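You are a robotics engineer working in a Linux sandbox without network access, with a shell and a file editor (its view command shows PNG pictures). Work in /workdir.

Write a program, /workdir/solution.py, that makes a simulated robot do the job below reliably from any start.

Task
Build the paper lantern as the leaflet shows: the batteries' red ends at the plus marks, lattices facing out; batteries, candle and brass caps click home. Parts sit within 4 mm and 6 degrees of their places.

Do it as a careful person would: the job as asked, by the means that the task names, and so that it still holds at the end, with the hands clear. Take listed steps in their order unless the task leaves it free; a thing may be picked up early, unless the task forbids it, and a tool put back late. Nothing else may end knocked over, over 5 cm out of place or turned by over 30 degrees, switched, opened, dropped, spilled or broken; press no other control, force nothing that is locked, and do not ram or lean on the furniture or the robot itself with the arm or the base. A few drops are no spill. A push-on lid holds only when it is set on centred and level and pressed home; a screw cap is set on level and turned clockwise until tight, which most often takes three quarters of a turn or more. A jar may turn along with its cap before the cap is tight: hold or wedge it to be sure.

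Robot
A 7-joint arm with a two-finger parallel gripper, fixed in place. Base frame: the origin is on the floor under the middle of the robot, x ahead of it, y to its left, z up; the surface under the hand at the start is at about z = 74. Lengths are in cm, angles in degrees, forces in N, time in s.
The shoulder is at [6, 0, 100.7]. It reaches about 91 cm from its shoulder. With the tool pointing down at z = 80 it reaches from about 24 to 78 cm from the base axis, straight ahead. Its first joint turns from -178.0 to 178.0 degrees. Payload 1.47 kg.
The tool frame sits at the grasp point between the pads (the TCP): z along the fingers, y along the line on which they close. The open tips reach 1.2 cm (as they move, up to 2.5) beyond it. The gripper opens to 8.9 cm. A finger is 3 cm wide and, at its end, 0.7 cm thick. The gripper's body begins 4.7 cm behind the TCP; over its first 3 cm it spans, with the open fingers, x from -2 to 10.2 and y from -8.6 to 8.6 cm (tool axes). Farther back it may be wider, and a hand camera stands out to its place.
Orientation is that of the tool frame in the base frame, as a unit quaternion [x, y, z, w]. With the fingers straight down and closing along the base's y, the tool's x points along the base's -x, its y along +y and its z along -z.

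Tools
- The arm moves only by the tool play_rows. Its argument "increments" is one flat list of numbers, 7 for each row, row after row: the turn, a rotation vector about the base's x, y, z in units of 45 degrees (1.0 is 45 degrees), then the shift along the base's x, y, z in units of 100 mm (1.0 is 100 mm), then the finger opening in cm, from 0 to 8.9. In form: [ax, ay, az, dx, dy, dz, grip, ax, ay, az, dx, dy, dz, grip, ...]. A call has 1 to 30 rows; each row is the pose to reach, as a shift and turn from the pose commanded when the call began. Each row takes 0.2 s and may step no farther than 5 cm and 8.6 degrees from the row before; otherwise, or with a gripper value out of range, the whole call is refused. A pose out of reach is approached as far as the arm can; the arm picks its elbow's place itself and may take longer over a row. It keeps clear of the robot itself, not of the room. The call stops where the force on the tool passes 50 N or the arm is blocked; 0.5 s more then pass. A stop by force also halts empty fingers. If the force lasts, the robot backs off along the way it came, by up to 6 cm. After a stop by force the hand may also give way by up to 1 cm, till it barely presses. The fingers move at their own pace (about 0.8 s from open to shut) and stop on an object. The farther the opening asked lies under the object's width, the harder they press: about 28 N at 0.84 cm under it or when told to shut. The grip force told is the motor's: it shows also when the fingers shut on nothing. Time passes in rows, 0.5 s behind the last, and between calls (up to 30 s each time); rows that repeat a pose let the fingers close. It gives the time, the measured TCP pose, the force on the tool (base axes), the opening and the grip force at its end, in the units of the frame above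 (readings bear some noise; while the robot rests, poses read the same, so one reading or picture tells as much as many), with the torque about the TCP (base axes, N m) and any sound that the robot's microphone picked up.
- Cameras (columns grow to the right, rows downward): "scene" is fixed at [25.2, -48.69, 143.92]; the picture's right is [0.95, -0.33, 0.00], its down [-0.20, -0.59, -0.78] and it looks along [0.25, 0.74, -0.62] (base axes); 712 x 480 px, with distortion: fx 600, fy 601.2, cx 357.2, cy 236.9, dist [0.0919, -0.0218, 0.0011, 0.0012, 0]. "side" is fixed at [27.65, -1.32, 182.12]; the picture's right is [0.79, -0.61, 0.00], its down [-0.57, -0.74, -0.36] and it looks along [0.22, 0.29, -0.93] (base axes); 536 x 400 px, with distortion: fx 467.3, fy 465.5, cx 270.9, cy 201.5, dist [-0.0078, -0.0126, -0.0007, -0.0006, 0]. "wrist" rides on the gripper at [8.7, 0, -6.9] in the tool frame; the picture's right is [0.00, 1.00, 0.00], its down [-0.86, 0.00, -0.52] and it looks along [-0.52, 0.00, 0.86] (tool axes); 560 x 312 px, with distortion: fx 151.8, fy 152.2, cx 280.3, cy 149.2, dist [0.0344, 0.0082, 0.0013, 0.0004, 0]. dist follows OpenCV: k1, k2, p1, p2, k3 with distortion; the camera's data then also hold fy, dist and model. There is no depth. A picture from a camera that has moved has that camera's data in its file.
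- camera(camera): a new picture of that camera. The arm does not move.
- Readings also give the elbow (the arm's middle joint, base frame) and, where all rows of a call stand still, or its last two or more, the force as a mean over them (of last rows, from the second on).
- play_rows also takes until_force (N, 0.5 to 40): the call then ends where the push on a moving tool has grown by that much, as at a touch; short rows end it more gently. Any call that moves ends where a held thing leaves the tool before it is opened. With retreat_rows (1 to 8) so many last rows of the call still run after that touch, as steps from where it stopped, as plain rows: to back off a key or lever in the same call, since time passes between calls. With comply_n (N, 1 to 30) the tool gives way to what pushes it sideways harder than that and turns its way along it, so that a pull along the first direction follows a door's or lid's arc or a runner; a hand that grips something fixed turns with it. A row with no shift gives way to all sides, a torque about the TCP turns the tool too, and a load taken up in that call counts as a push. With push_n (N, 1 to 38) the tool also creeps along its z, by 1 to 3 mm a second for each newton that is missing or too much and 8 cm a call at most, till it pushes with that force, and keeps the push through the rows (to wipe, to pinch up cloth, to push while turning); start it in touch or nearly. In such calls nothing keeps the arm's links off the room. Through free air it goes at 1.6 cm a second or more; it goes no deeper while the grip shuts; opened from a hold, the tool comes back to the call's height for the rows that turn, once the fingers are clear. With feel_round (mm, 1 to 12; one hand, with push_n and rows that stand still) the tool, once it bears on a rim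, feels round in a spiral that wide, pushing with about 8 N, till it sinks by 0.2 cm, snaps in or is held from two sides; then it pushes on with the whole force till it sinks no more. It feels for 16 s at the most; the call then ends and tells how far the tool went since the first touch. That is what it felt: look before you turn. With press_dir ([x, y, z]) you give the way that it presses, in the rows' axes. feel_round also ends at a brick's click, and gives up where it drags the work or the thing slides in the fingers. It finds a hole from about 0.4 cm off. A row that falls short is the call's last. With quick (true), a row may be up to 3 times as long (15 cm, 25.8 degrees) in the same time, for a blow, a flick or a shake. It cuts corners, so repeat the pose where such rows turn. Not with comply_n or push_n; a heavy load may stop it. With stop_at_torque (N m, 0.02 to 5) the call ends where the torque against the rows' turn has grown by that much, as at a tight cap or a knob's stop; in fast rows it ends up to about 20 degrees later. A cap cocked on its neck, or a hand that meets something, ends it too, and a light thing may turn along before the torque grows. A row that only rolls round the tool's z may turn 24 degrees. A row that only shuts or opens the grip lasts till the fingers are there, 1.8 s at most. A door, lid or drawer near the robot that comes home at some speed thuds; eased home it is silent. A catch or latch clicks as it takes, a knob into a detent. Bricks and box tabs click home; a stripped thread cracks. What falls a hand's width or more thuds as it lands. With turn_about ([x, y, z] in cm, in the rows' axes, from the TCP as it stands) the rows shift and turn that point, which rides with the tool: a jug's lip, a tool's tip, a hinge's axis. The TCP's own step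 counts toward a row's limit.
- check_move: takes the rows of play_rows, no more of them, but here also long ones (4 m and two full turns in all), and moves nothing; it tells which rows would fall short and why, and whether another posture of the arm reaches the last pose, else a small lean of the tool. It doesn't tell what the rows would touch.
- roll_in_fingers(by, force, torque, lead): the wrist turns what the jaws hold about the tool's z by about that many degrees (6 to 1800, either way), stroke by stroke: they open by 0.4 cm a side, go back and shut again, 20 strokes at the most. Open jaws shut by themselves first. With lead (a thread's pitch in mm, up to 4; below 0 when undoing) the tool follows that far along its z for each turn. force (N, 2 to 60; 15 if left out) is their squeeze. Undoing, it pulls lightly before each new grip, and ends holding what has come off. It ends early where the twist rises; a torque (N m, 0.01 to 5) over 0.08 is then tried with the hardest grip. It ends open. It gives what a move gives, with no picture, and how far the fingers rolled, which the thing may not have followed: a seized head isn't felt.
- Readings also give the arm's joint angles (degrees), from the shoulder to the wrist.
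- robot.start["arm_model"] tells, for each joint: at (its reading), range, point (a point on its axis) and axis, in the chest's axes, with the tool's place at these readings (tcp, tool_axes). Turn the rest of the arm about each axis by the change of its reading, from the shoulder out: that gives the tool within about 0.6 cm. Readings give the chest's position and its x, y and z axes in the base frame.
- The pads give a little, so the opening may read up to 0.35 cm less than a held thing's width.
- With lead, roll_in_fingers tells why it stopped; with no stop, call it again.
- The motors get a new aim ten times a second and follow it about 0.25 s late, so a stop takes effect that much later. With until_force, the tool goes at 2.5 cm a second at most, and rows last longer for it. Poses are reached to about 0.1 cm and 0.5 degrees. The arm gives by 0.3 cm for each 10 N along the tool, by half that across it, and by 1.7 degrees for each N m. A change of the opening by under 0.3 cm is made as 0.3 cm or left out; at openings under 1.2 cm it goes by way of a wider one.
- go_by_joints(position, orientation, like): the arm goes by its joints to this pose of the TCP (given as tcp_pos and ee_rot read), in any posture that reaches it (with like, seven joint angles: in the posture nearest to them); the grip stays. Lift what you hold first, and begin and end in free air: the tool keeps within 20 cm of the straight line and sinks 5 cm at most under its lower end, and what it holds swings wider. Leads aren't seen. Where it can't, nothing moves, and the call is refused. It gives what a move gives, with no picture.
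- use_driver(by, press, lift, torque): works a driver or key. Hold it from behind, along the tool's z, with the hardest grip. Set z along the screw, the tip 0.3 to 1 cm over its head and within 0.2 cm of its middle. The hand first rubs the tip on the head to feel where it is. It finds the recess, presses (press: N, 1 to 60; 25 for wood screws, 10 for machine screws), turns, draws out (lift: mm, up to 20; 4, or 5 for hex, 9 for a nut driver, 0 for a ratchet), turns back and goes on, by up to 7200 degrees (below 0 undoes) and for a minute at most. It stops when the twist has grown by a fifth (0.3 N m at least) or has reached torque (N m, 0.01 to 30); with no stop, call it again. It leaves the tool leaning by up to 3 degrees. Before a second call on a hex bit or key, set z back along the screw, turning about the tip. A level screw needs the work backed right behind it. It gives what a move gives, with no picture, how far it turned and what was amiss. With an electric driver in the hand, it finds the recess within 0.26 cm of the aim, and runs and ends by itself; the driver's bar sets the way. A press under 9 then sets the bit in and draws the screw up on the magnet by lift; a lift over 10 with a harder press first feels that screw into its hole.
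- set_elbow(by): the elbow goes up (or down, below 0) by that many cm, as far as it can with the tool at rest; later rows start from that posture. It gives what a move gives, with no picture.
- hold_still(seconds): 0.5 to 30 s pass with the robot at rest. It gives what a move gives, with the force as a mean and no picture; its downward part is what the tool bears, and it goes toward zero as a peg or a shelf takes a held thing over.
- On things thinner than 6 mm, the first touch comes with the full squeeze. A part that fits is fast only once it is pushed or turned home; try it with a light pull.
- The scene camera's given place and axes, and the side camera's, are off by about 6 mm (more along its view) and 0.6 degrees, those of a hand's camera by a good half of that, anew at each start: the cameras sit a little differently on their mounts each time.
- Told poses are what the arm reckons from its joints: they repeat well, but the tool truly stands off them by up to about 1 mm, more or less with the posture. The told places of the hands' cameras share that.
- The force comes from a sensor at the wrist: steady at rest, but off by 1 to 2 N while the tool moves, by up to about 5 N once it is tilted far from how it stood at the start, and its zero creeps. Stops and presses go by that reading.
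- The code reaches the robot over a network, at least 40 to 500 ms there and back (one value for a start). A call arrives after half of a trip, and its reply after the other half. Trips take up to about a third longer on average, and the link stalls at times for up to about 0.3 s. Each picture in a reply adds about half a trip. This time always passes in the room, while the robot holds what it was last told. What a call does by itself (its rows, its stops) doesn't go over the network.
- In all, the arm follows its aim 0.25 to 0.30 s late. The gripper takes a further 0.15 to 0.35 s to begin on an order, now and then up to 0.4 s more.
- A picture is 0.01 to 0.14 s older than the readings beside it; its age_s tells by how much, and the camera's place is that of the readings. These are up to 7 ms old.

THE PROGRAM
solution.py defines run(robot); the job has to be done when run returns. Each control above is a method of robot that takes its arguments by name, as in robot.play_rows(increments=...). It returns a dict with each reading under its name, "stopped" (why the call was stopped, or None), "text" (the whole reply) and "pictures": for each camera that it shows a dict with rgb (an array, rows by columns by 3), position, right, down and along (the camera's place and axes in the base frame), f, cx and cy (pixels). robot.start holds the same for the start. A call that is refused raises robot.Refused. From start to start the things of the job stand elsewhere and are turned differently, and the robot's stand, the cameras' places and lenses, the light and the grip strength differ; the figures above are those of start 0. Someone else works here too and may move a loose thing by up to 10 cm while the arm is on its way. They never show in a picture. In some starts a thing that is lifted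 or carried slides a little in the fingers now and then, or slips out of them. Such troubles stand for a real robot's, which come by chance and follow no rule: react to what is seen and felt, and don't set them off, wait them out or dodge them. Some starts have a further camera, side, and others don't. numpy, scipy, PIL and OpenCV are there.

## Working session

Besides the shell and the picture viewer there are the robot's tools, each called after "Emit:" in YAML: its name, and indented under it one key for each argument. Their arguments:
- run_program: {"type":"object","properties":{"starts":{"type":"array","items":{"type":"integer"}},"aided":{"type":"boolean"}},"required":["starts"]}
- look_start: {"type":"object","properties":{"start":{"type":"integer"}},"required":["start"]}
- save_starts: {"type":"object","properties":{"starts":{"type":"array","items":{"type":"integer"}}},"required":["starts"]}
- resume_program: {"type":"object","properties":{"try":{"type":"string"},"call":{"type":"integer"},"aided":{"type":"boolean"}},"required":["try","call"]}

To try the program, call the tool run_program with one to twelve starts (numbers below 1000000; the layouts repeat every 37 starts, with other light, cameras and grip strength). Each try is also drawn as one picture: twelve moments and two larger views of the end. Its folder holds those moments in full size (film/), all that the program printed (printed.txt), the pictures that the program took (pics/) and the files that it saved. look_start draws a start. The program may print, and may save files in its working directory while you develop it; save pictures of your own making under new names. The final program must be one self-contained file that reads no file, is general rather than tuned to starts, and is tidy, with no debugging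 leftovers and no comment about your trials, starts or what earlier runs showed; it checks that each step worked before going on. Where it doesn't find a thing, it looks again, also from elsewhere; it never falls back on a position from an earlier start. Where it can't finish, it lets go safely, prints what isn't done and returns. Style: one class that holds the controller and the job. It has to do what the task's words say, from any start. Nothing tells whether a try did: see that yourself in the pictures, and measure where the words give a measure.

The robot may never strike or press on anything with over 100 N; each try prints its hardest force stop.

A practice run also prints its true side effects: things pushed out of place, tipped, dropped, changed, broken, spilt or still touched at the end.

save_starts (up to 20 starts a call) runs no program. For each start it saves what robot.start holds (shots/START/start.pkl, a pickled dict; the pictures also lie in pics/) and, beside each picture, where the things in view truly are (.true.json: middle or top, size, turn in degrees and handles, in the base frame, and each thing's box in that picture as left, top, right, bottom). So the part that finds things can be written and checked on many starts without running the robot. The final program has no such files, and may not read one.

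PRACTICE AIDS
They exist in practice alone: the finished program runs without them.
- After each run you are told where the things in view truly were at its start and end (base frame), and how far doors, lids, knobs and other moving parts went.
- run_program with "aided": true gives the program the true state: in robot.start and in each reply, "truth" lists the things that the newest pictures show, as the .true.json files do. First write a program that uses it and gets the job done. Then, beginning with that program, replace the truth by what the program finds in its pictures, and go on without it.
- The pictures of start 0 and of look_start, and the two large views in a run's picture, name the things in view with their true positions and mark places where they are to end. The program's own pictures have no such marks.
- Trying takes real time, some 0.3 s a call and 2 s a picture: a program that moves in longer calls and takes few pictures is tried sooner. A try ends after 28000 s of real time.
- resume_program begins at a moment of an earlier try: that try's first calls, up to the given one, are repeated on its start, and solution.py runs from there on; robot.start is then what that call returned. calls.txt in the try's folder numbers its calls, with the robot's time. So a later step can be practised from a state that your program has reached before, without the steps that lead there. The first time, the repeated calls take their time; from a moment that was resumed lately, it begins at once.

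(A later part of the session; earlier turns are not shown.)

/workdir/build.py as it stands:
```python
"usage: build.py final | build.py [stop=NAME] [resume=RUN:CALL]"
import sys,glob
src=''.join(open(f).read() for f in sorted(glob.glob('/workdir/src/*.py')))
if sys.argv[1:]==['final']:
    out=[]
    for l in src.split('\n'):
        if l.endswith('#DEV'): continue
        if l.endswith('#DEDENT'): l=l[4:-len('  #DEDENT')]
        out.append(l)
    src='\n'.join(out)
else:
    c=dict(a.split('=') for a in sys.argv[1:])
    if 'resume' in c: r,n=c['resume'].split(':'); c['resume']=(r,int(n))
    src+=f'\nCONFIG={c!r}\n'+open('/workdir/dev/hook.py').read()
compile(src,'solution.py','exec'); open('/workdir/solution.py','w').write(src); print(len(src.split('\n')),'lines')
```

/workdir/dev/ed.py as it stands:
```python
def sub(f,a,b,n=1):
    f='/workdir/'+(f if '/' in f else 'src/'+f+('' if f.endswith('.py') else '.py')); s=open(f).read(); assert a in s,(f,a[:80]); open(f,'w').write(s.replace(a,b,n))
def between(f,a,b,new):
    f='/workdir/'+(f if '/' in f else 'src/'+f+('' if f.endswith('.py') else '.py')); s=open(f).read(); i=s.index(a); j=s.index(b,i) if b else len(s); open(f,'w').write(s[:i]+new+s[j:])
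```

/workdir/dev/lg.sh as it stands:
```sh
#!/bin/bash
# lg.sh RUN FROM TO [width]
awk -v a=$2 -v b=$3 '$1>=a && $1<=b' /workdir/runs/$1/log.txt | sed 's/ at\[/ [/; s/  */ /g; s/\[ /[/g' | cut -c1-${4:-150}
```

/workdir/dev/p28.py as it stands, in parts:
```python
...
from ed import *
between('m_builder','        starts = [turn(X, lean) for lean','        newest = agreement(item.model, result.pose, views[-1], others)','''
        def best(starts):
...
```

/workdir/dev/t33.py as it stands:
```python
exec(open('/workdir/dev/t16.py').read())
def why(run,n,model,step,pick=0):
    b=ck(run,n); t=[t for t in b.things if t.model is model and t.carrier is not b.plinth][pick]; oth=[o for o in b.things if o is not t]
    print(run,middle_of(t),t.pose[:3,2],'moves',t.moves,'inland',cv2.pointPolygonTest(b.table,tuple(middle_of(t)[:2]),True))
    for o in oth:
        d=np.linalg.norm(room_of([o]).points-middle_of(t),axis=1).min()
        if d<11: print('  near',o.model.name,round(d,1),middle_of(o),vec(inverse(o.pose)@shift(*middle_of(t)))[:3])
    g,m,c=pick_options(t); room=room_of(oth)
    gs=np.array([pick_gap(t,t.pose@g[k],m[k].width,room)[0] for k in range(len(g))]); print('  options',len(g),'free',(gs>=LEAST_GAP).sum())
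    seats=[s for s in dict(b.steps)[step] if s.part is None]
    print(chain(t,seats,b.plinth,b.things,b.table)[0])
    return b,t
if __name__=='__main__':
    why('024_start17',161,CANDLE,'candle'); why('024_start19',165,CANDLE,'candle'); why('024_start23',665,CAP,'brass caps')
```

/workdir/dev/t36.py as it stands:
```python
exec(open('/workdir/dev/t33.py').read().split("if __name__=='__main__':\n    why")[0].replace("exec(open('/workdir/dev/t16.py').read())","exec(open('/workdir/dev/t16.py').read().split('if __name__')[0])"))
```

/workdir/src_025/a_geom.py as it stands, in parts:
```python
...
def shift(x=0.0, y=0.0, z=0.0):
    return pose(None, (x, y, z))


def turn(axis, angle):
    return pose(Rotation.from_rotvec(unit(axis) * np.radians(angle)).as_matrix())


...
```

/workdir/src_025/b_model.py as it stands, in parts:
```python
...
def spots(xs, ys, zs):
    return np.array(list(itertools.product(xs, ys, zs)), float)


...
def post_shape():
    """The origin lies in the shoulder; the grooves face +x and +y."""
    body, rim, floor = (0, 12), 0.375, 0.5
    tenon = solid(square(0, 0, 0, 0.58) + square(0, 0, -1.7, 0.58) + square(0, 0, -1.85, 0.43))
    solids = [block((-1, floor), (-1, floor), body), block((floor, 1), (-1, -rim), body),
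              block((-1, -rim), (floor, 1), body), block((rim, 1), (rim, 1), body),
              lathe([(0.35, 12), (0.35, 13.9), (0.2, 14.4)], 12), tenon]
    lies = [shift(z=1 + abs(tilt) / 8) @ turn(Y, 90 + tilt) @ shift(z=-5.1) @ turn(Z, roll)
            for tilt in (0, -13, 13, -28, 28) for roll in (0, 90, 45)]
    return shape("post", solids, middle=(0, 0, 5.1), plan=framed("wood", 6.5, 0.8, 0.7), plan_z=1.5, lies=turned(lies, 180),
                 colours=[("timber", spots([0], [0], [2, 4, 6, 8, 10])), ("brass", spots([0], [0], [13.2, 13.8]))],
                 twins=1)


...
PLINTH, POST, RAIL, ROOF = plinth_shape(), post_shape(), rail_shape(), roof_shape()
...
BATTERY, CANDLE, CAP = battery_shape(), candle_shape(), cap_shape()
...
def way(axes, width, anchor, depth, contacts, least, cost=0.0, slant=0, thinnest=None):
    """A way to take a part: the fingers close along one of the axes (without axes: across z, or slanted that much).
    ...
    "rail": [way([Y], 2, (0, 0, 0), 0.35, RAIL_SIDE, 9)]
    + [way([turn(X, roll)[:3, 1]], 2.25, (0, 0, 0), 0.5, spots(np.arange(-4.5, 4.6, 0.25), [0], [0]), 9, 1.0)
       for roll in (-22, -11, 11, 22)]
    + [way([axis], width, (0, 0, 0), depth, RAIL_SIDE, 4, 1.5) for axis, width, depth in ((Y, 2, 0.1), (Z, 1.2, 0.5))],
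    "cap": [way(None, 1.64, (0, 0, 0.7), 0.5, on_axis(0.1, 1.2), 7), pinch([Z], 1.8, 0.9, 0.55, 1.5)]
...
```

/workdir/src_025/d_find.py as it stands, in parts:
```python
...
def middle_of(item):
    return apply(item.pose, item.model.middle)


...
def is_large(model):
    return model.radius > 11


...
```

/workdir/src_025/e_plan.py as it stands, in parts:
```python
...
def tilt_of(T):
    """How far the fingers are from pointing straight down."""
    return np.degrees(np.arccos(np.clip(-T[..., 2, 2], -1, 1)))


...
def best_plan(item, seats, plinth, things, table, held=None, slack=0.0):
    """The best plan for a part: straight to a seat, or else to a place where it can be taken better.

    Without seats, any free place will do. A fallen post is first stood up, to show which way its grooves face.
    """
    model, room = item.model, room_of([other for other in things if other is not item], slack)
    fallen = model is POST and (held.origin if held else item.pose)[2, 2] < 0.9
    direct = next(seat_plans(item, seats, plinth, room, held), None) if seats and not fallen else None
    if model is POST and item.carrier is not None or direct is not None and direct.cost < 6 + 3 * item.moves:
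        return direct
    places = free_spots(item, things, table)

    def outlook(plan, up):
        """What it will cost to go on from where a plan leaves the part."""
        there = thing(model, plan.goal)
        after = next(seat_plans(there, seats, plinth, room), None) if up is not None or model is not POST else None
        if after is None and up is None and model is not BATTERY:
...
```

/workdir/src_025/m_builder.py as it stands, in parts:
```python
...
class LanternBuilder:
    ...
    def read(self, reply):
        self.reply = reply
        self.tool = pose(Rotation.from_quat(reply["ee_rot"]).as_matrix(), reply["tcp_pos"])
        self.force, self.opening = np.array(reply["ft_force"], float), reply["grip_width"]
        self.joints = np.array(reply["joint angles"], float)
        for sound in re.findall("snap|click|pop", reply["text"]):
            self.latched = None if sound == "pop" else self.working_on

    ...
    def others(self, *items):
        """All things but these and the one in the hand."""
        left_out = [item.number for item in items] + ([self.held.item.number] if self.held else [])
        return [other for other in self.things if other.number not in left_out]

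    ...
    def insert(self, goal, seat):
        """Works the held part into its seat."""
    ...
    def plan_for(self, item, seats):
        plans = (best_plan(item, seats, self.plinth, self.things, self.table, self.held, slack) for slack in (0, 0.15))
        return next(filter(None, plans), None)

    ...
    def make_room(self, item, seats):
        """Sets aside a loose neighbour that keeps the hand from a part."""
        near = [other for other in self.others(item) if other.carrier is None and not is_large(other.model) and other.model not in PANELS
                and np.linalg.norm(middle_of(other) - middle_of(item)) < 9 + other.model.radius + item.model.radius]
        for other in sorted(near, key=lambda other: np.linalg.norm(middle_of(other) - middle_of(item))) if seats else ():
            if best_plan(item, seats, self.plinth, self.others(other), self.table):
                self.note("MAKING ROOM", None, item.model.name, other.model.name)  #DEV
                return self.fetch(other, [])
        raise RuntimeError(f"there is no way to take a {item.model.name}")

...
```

View /workdir/runs/025_start23/film.png

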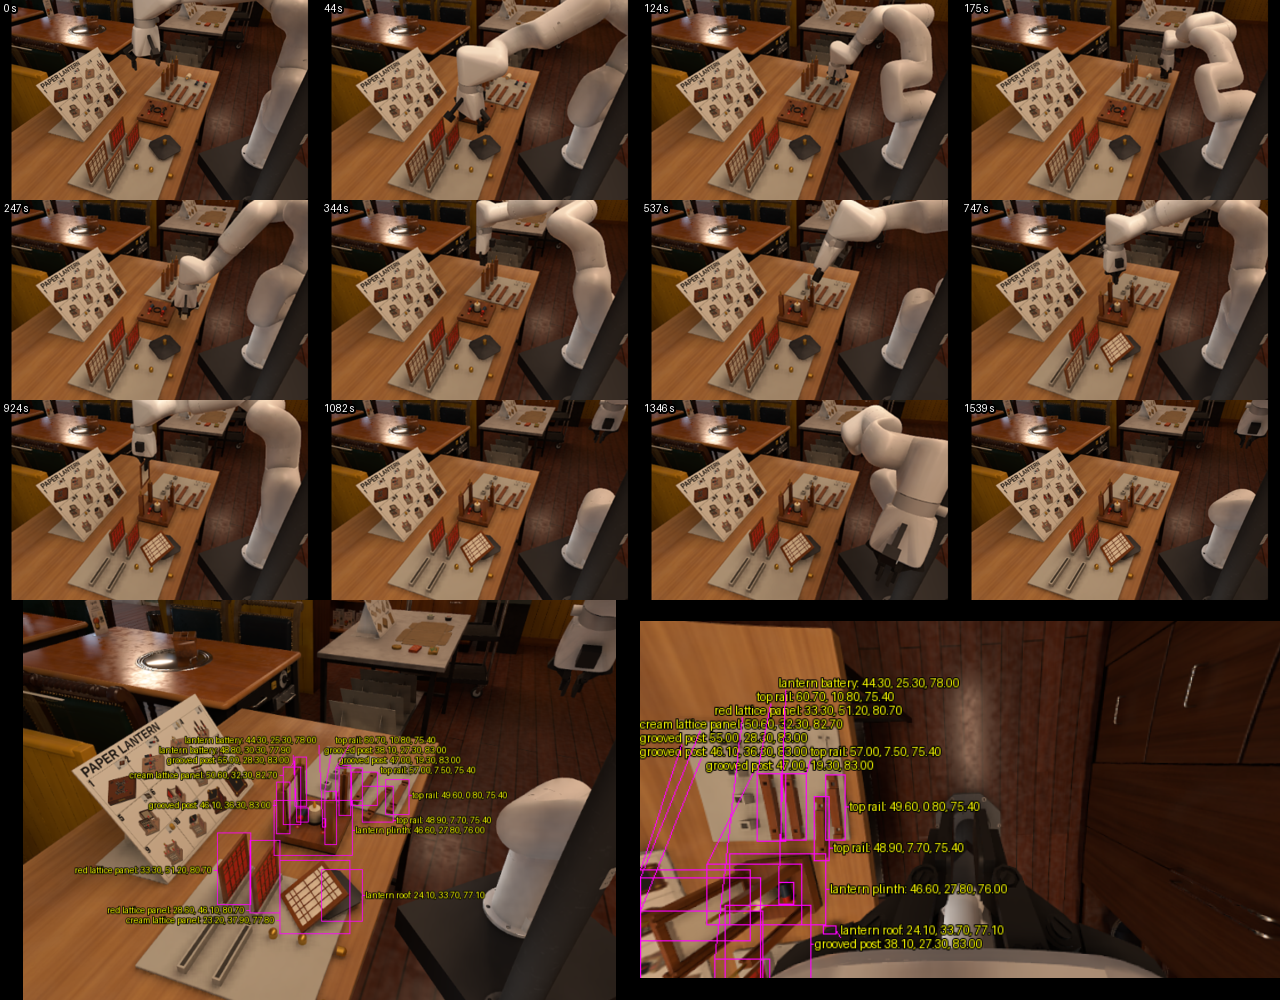

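```bash
cd /workdir && cat > dev/p29.py <<'EOF'
import sys; sys.path.insert(0,'/workdir/dev')
from ed import *
sub('b_model','''    + [way([turn(X, roll)[:3, 1]], 2.25, (0, 0, 0), 0.5, spots(np.arange(-4.5, 4.6, 0.25), [0], [0]), 9, 1.0)
       for roll in (-22, -11, 11, 22)]
''','''    + [way([turn(X, side * roll)[:3, 1]], 2.3, (0, 0, 0), 0.55, spots(np.arange(-4.5, 4.6, 0.25), [0], [0]), 9, 1.0, thinnest=2)
       for roll in (11, 22, 31, 40) for side in (-1, 1)]
''')
sub('b_model','''    lies = [shift(z=1 + abs(tilt) / 8) @ turn(Y, 90 + tilt) @ shift(z=-5.1) @ turn(Z, roll)
            for tilt in (0, -13, 13, -28, 28) for roll in (0, 90, 45)]
''','''    lies = [shift(z=height) @ turn(Y, 90 + tilt) @ shift(z=-5.1) @ turn(Z, roll) for roll in (0, 90, 45)
            for tilt, height in ((0, 1), (0, 2.2), (0, 3), (-13, 2.6), (13, 2.6), (-28, 4.5), (28, 4.5))]
''')
sub('e_plan','if model is POST and item.carrier is not None or direct','if model is POST and item.carrier is not None and seats or direct')
sub('m_builder','''        """Sets aside a loose neighbour that keeps the hand from a part."""
        near = [other for other in self.others(item) if other.carrier is None and not is_large(other.model) and other.model not in PANELS
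''','''        """Sets aside a neighbour that keeps the hand from a part."""
        near = [other for other in self.others(item) if other.carrier is not self.plinth and not is_large(other.model) and other.model not in PANELS
''')
EOF
python dev/p29.py; cat > /tmp/a.py <<'EOF'
exec(open('/workdir/dev/t36.py').read())
why('025_start19',377,RAIL,'lower rails',2)
b=ck('025_start33',77); t=[t for t in b.things if t.model is BATTERY and t.carrier is None][0]; seats=[s for s in b.steps[0][1] if s.part is None]
b.held=None; b.fetch=lambda o,s:print('fetch',o.model.name,middle_of(o),(lambda p:(p.cost,p.goal[:3,3],tilt_of(p.place)))(b.plan_for(o,s)))
b.make_room(t,seats)
EOF
python /tmp/a.py
```

```text
025_start19 [43.65 13.98 75.12] [-0.49 -0.5   0.71] moves 0 inland 4.859795043206173
  near mat of the posts 1.2 [61.88 21.63 75.4 ] [ -9.18 -17.52   0.32]
  options 141 free 20
rail r40 stage5.9(15/20) seat0.7
fetch post [76.4  16.13 81.9 ] (np.float64(2.501345379840858), array([52.  , 34.  , 75.85]), np.float64(15.000000000000018))
```

```bash
cd /workdir && dev/lg.sh 025_start0 370 392 190 | head -14; dev/lg.sh 025_start17 378 398 190 | head -12; dev/lg.sh 025_start1 488 502 190 | head; dev/lg.sh 025_start32 420 436 190 | head; awk '$1>=375 && $1<=377' runs/025_start0/calls.log | cut -c1-250;  awk '$1>=494 && $1<=496' runs/025_start1/calls.log | cut -c1-250;  awk '$1>=427 && $1<=429' runs/025_start32/calls.log | cut -c1-250
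```

```text
371 726s locate #127 rail s0.76 c1.00 n925 [62.67 13.54 75.41] err[-0.03 -0.06 0.01] yaw0 t180 new 0.78 alone 0.81 0.3 up -1.00 [0.11 -0.13 0. ]
371 726s plan rail ('upper rails', 0) cost 1.0 open 3.8 gap 0.60 tilt 0/0 [-0. 0. -2.15 0. 0. 180. ]
373 731s locate #128 rail s0.71 c1.00 n1335 [62.7 13.59 75.44] err[-0. -0.01 0.04] yaw0 t180 new 0.76 alone 0.82 0.4 up -1.00 [0.03 0.05 0.02]
378 739s TROUBLE the fingers did not get hold of a rail
378 739s --- upper rails cpu 57
382 743s locate #129 rail s0.03 c0.00 n684 [62.51 13.8 75.39] err[4.01 6. -0.01] yaw4 t180 new 0.04 alone 0.05 3.1 up 0.47 [-0.19 0.21 -0.05]
386 748s found #130 rail s0.83 c1.00 n637 [58.62 7.7 75.41] err[0.12 -0.1 0.01] yaw0 t180
390 755s locate #131 rail s0.83 c1.00 n863 [58.52 7.7 75.41] err[0.02 -0.1 0.01] yaw0 t180 new 0.83 alone 0.84 0.2 up -1.00 [-0.1 -0. 0. ]
390 755s plan rail ('upper rails', 0) cost 1.0 open 3.8 gap 0.60 tilt 1/0 [-0. 0. -2.15 0. 0. 180. ]
392 758s locate #132 rail s0.75 c1.00 n1276 [58.51 7.73 75.41] err[0.01 -0.07 0.01] yaw0 t180 new 0.70 alone 0.85 0.6 up -1.00 [-0. 0.03 -0. ]
379 885s locate #131 rail s0.63 c0.98 n1045 [42.48 -54.98 74.99] err[-0.02 -0.08 -0.11] yaw1 t23 new 0.65 alone 0.66 0.4 up 0.91 [-0.05 0.02 0.01]
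379 885s plan rail None cost 4.9 open 4.0 gap 0.60 tilt 15/1 [0.31 0.42 2.16 168.66 1.06 11.05]
380 888s resync 0.2 0.4
382 889s locate #132 rail s0.60 c0.92 n1706 [42.47 -54.95 75. ] err[-0.03 -0.05 -0.1 ] yaw1 t23 new 0.57 alone 0.67 0.2 up 0.91 [-0.01 0.03 0.01]
385 897s TROUBLE the fingers met something at a rail
385 897s --- lower rails cpu 61
386 898s resync 0.27 0.6
390 903s locate #133 rail s0.60 c1.00 n1045 [42.48 -54.9 75.04] err[-0.02 0. -0.06] yaw0 t23 new 0.72 alone 0.73 0.2 up 0.89 [0.01 0.05 0.04]
390 903s plan rail None cost 6.6 open 3.0 gap 0.60 tilt 17/1 [-3.31 0.42 2.14 -1.08 171.74 -16.54]
392 910s locate #134 rail s0.58 c1.00 n1542 [42.49 -54.91 75.04] err[-0.01 -0.01 -0.06] yaw0 t23 new 0.54 alone 0.72 0.4 up 0.89 [0.01 -0.01 0. ]
397 919s hold #135 rail s0.40 c0.87 n421 [42.48 -54.97 78.75] err[-0.02 -0.07 0.05] yaw1 t14 [-0.02 -0.01 -0.09] | alt 0.43 n425 [0.02 -0.18 -0.37] 2.0
490 1008s locate #156 cap s0.73 c1.00 n116 [8.63 68.57 74.9 ] new 0.68 alone 0.69 0.1 up 1.00 [-0.05 -0.01 -0. ]
490 1008s plan cap ('brass caps', 1) cost 2.0 open 3.4 gap 0.20 tilt 0/0 [0.42 0.42 2.7 166.3 68.88 0. ]
492 1011s locate #157 cap s0.70 c1.00 n176 [8.63 68.57 74.91] new 0.63 alone 0.66 0.3 up 1.00 [0.01 -0. 0. ]
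497 1020s TROUBLE the fingers did not get hold of a cap
497 1020s --- brass caps cpu 63
501 1024s locate #158 cap s0.16 c0.00 n128 [9.33 68.85 75.08] new 0.08 alone 0.21 9.9 up 0.01 [0.69 0.28 0.18]
423 995s locate #144 cap s0.78 c1.00 n119 [42.15 42.32 75.7 ] new 0.75 alone 0.78 0.3 up 1.00 [0.05 -0.04 0. ]
423 995s plan cap ('brass caps', 0) cost 1.1 open 3.4 gap 0.20 tilt 0/0 [0. 0. 2.7 178.46 -23.49 0. ]
425 998s locate #145 cap s0.80 c1.00 n180 [42.13 42.32 75.7 ] new 0.86 alone 0.86 0.1 up 1.00 [-0.01 0. -0. ]
430 1009s TROUBLE the fingers did not get hold of a cap
430 1009s --- brass caps cpu 59
434 1014s locate #146 cap s0.70 c1.00 n118 [30.84 52.37 74.9 ] new 0.62 alone 0.66 0.4 up 1.00 [0.04 0.04 0. ]
434 1014s plan cap ('brass caps', 0) cost 1.4 open 3.4 gap 0.20 tilt 0/0 [0.58 0.16 2.7 178.46 23.49 0. ]
436 1017s locate #147 cap s0.68 c1.00 n178 [30.85 52.37 74.9 ] new 0.66 alone 0.65 0.0 up 1.00 [0. 0. -0.]
375 735.1 play_rows 11r g3.8 {'until_force': 5} [62.7, 13.58, 77.53] F [0.3, 0.2, -0.1] T [-0.03, 0.04, -0.01] w 3.81 0.0 [42, 42, -34, 99, 30, 49, 44] 
376 736.5 play_rows 2r g1.1  [62.7, 13.57, 77.53] F [0.3, 0.2, 0.1] T [-0.04, 0.05, -0.01] w 1.12 0.0 [42, 42, -34, 99, 30, 49, 43] mean force: [0.25, 0.12, 0.04]
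377 738.2 play_rows 2r g3.8  [62.7, 13.57, 77.53] F [0.3, 0.3, 0.2] T [-0.05, 0.04, -0.01] w 3.81 0.1 [42, 42, -34, 99, 30, 49, 43] mean force: [0.24, 0.17, 0.1]
494 1015.4 play_rows 11r g3.4 {'until_force': 5} [8.27, 69.01, 76.63] F [0.2, -0.4, -0.2] T [0.08, 0.04, 0.01] w 3.4 0.1 [69, 65, 37, 59, -36, 66, -24] 
495 1017.2 play_rows 2r g0.7  [8.26, 69.02, 76.67] F [0.1, -0.4, 0.0] T [0.08, 0.05, 0.01] w 0.8 0.1 [69, 65, 37, 59, -36, 66, -24] mean force: [0.14, -0.52, -0.01]
496 1019.0 play_rows 2r g3.4  [8.26, 69.02, 76.67] F [0.1, -0.5, 0.0] T [0.09, 0.04, 0.01] w 3.4 0.0 [69, 65, 37, 59, -36, 66, -24] mean force: [0.15, -0.5, 0.01]
427 1003.8 play_rows 11r g3.4 {'until_force': 5} [42.14, 42.32, 77.5] F [-0.2, 0.2, 0.1] T [-0.03, -0.04, 0.01] w 3.4 0.0 [29, 34, 22, 107, -18, 43, 10] 
428 1005.6 play_rows 2r g0.7  [42.14, 42.32, 77.52] F [0.0, 0.2, 0.1] T [-0.04, -0.01, 0.01] w 0.8 0.0 [29, 34, 22, 107, -18, 43, 10] mean force: [-0.15, 0.11, 0.15]
429 1007.4 play_rows 2r g3.4  [42.14, 42.32, 77.52] F [0.0, 0.1, 0.1] T [-0.02, -0.02, 0.01] w 3.4 0.0 [29, 34, 22, 107, -18, 43, 10] mean force: [-0.14, 0.11, 0.12]
```

```bash
cd /workdir && python build.py && rm -rf src_026 && cp -r src src_026
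```

```text
2201 lines
```

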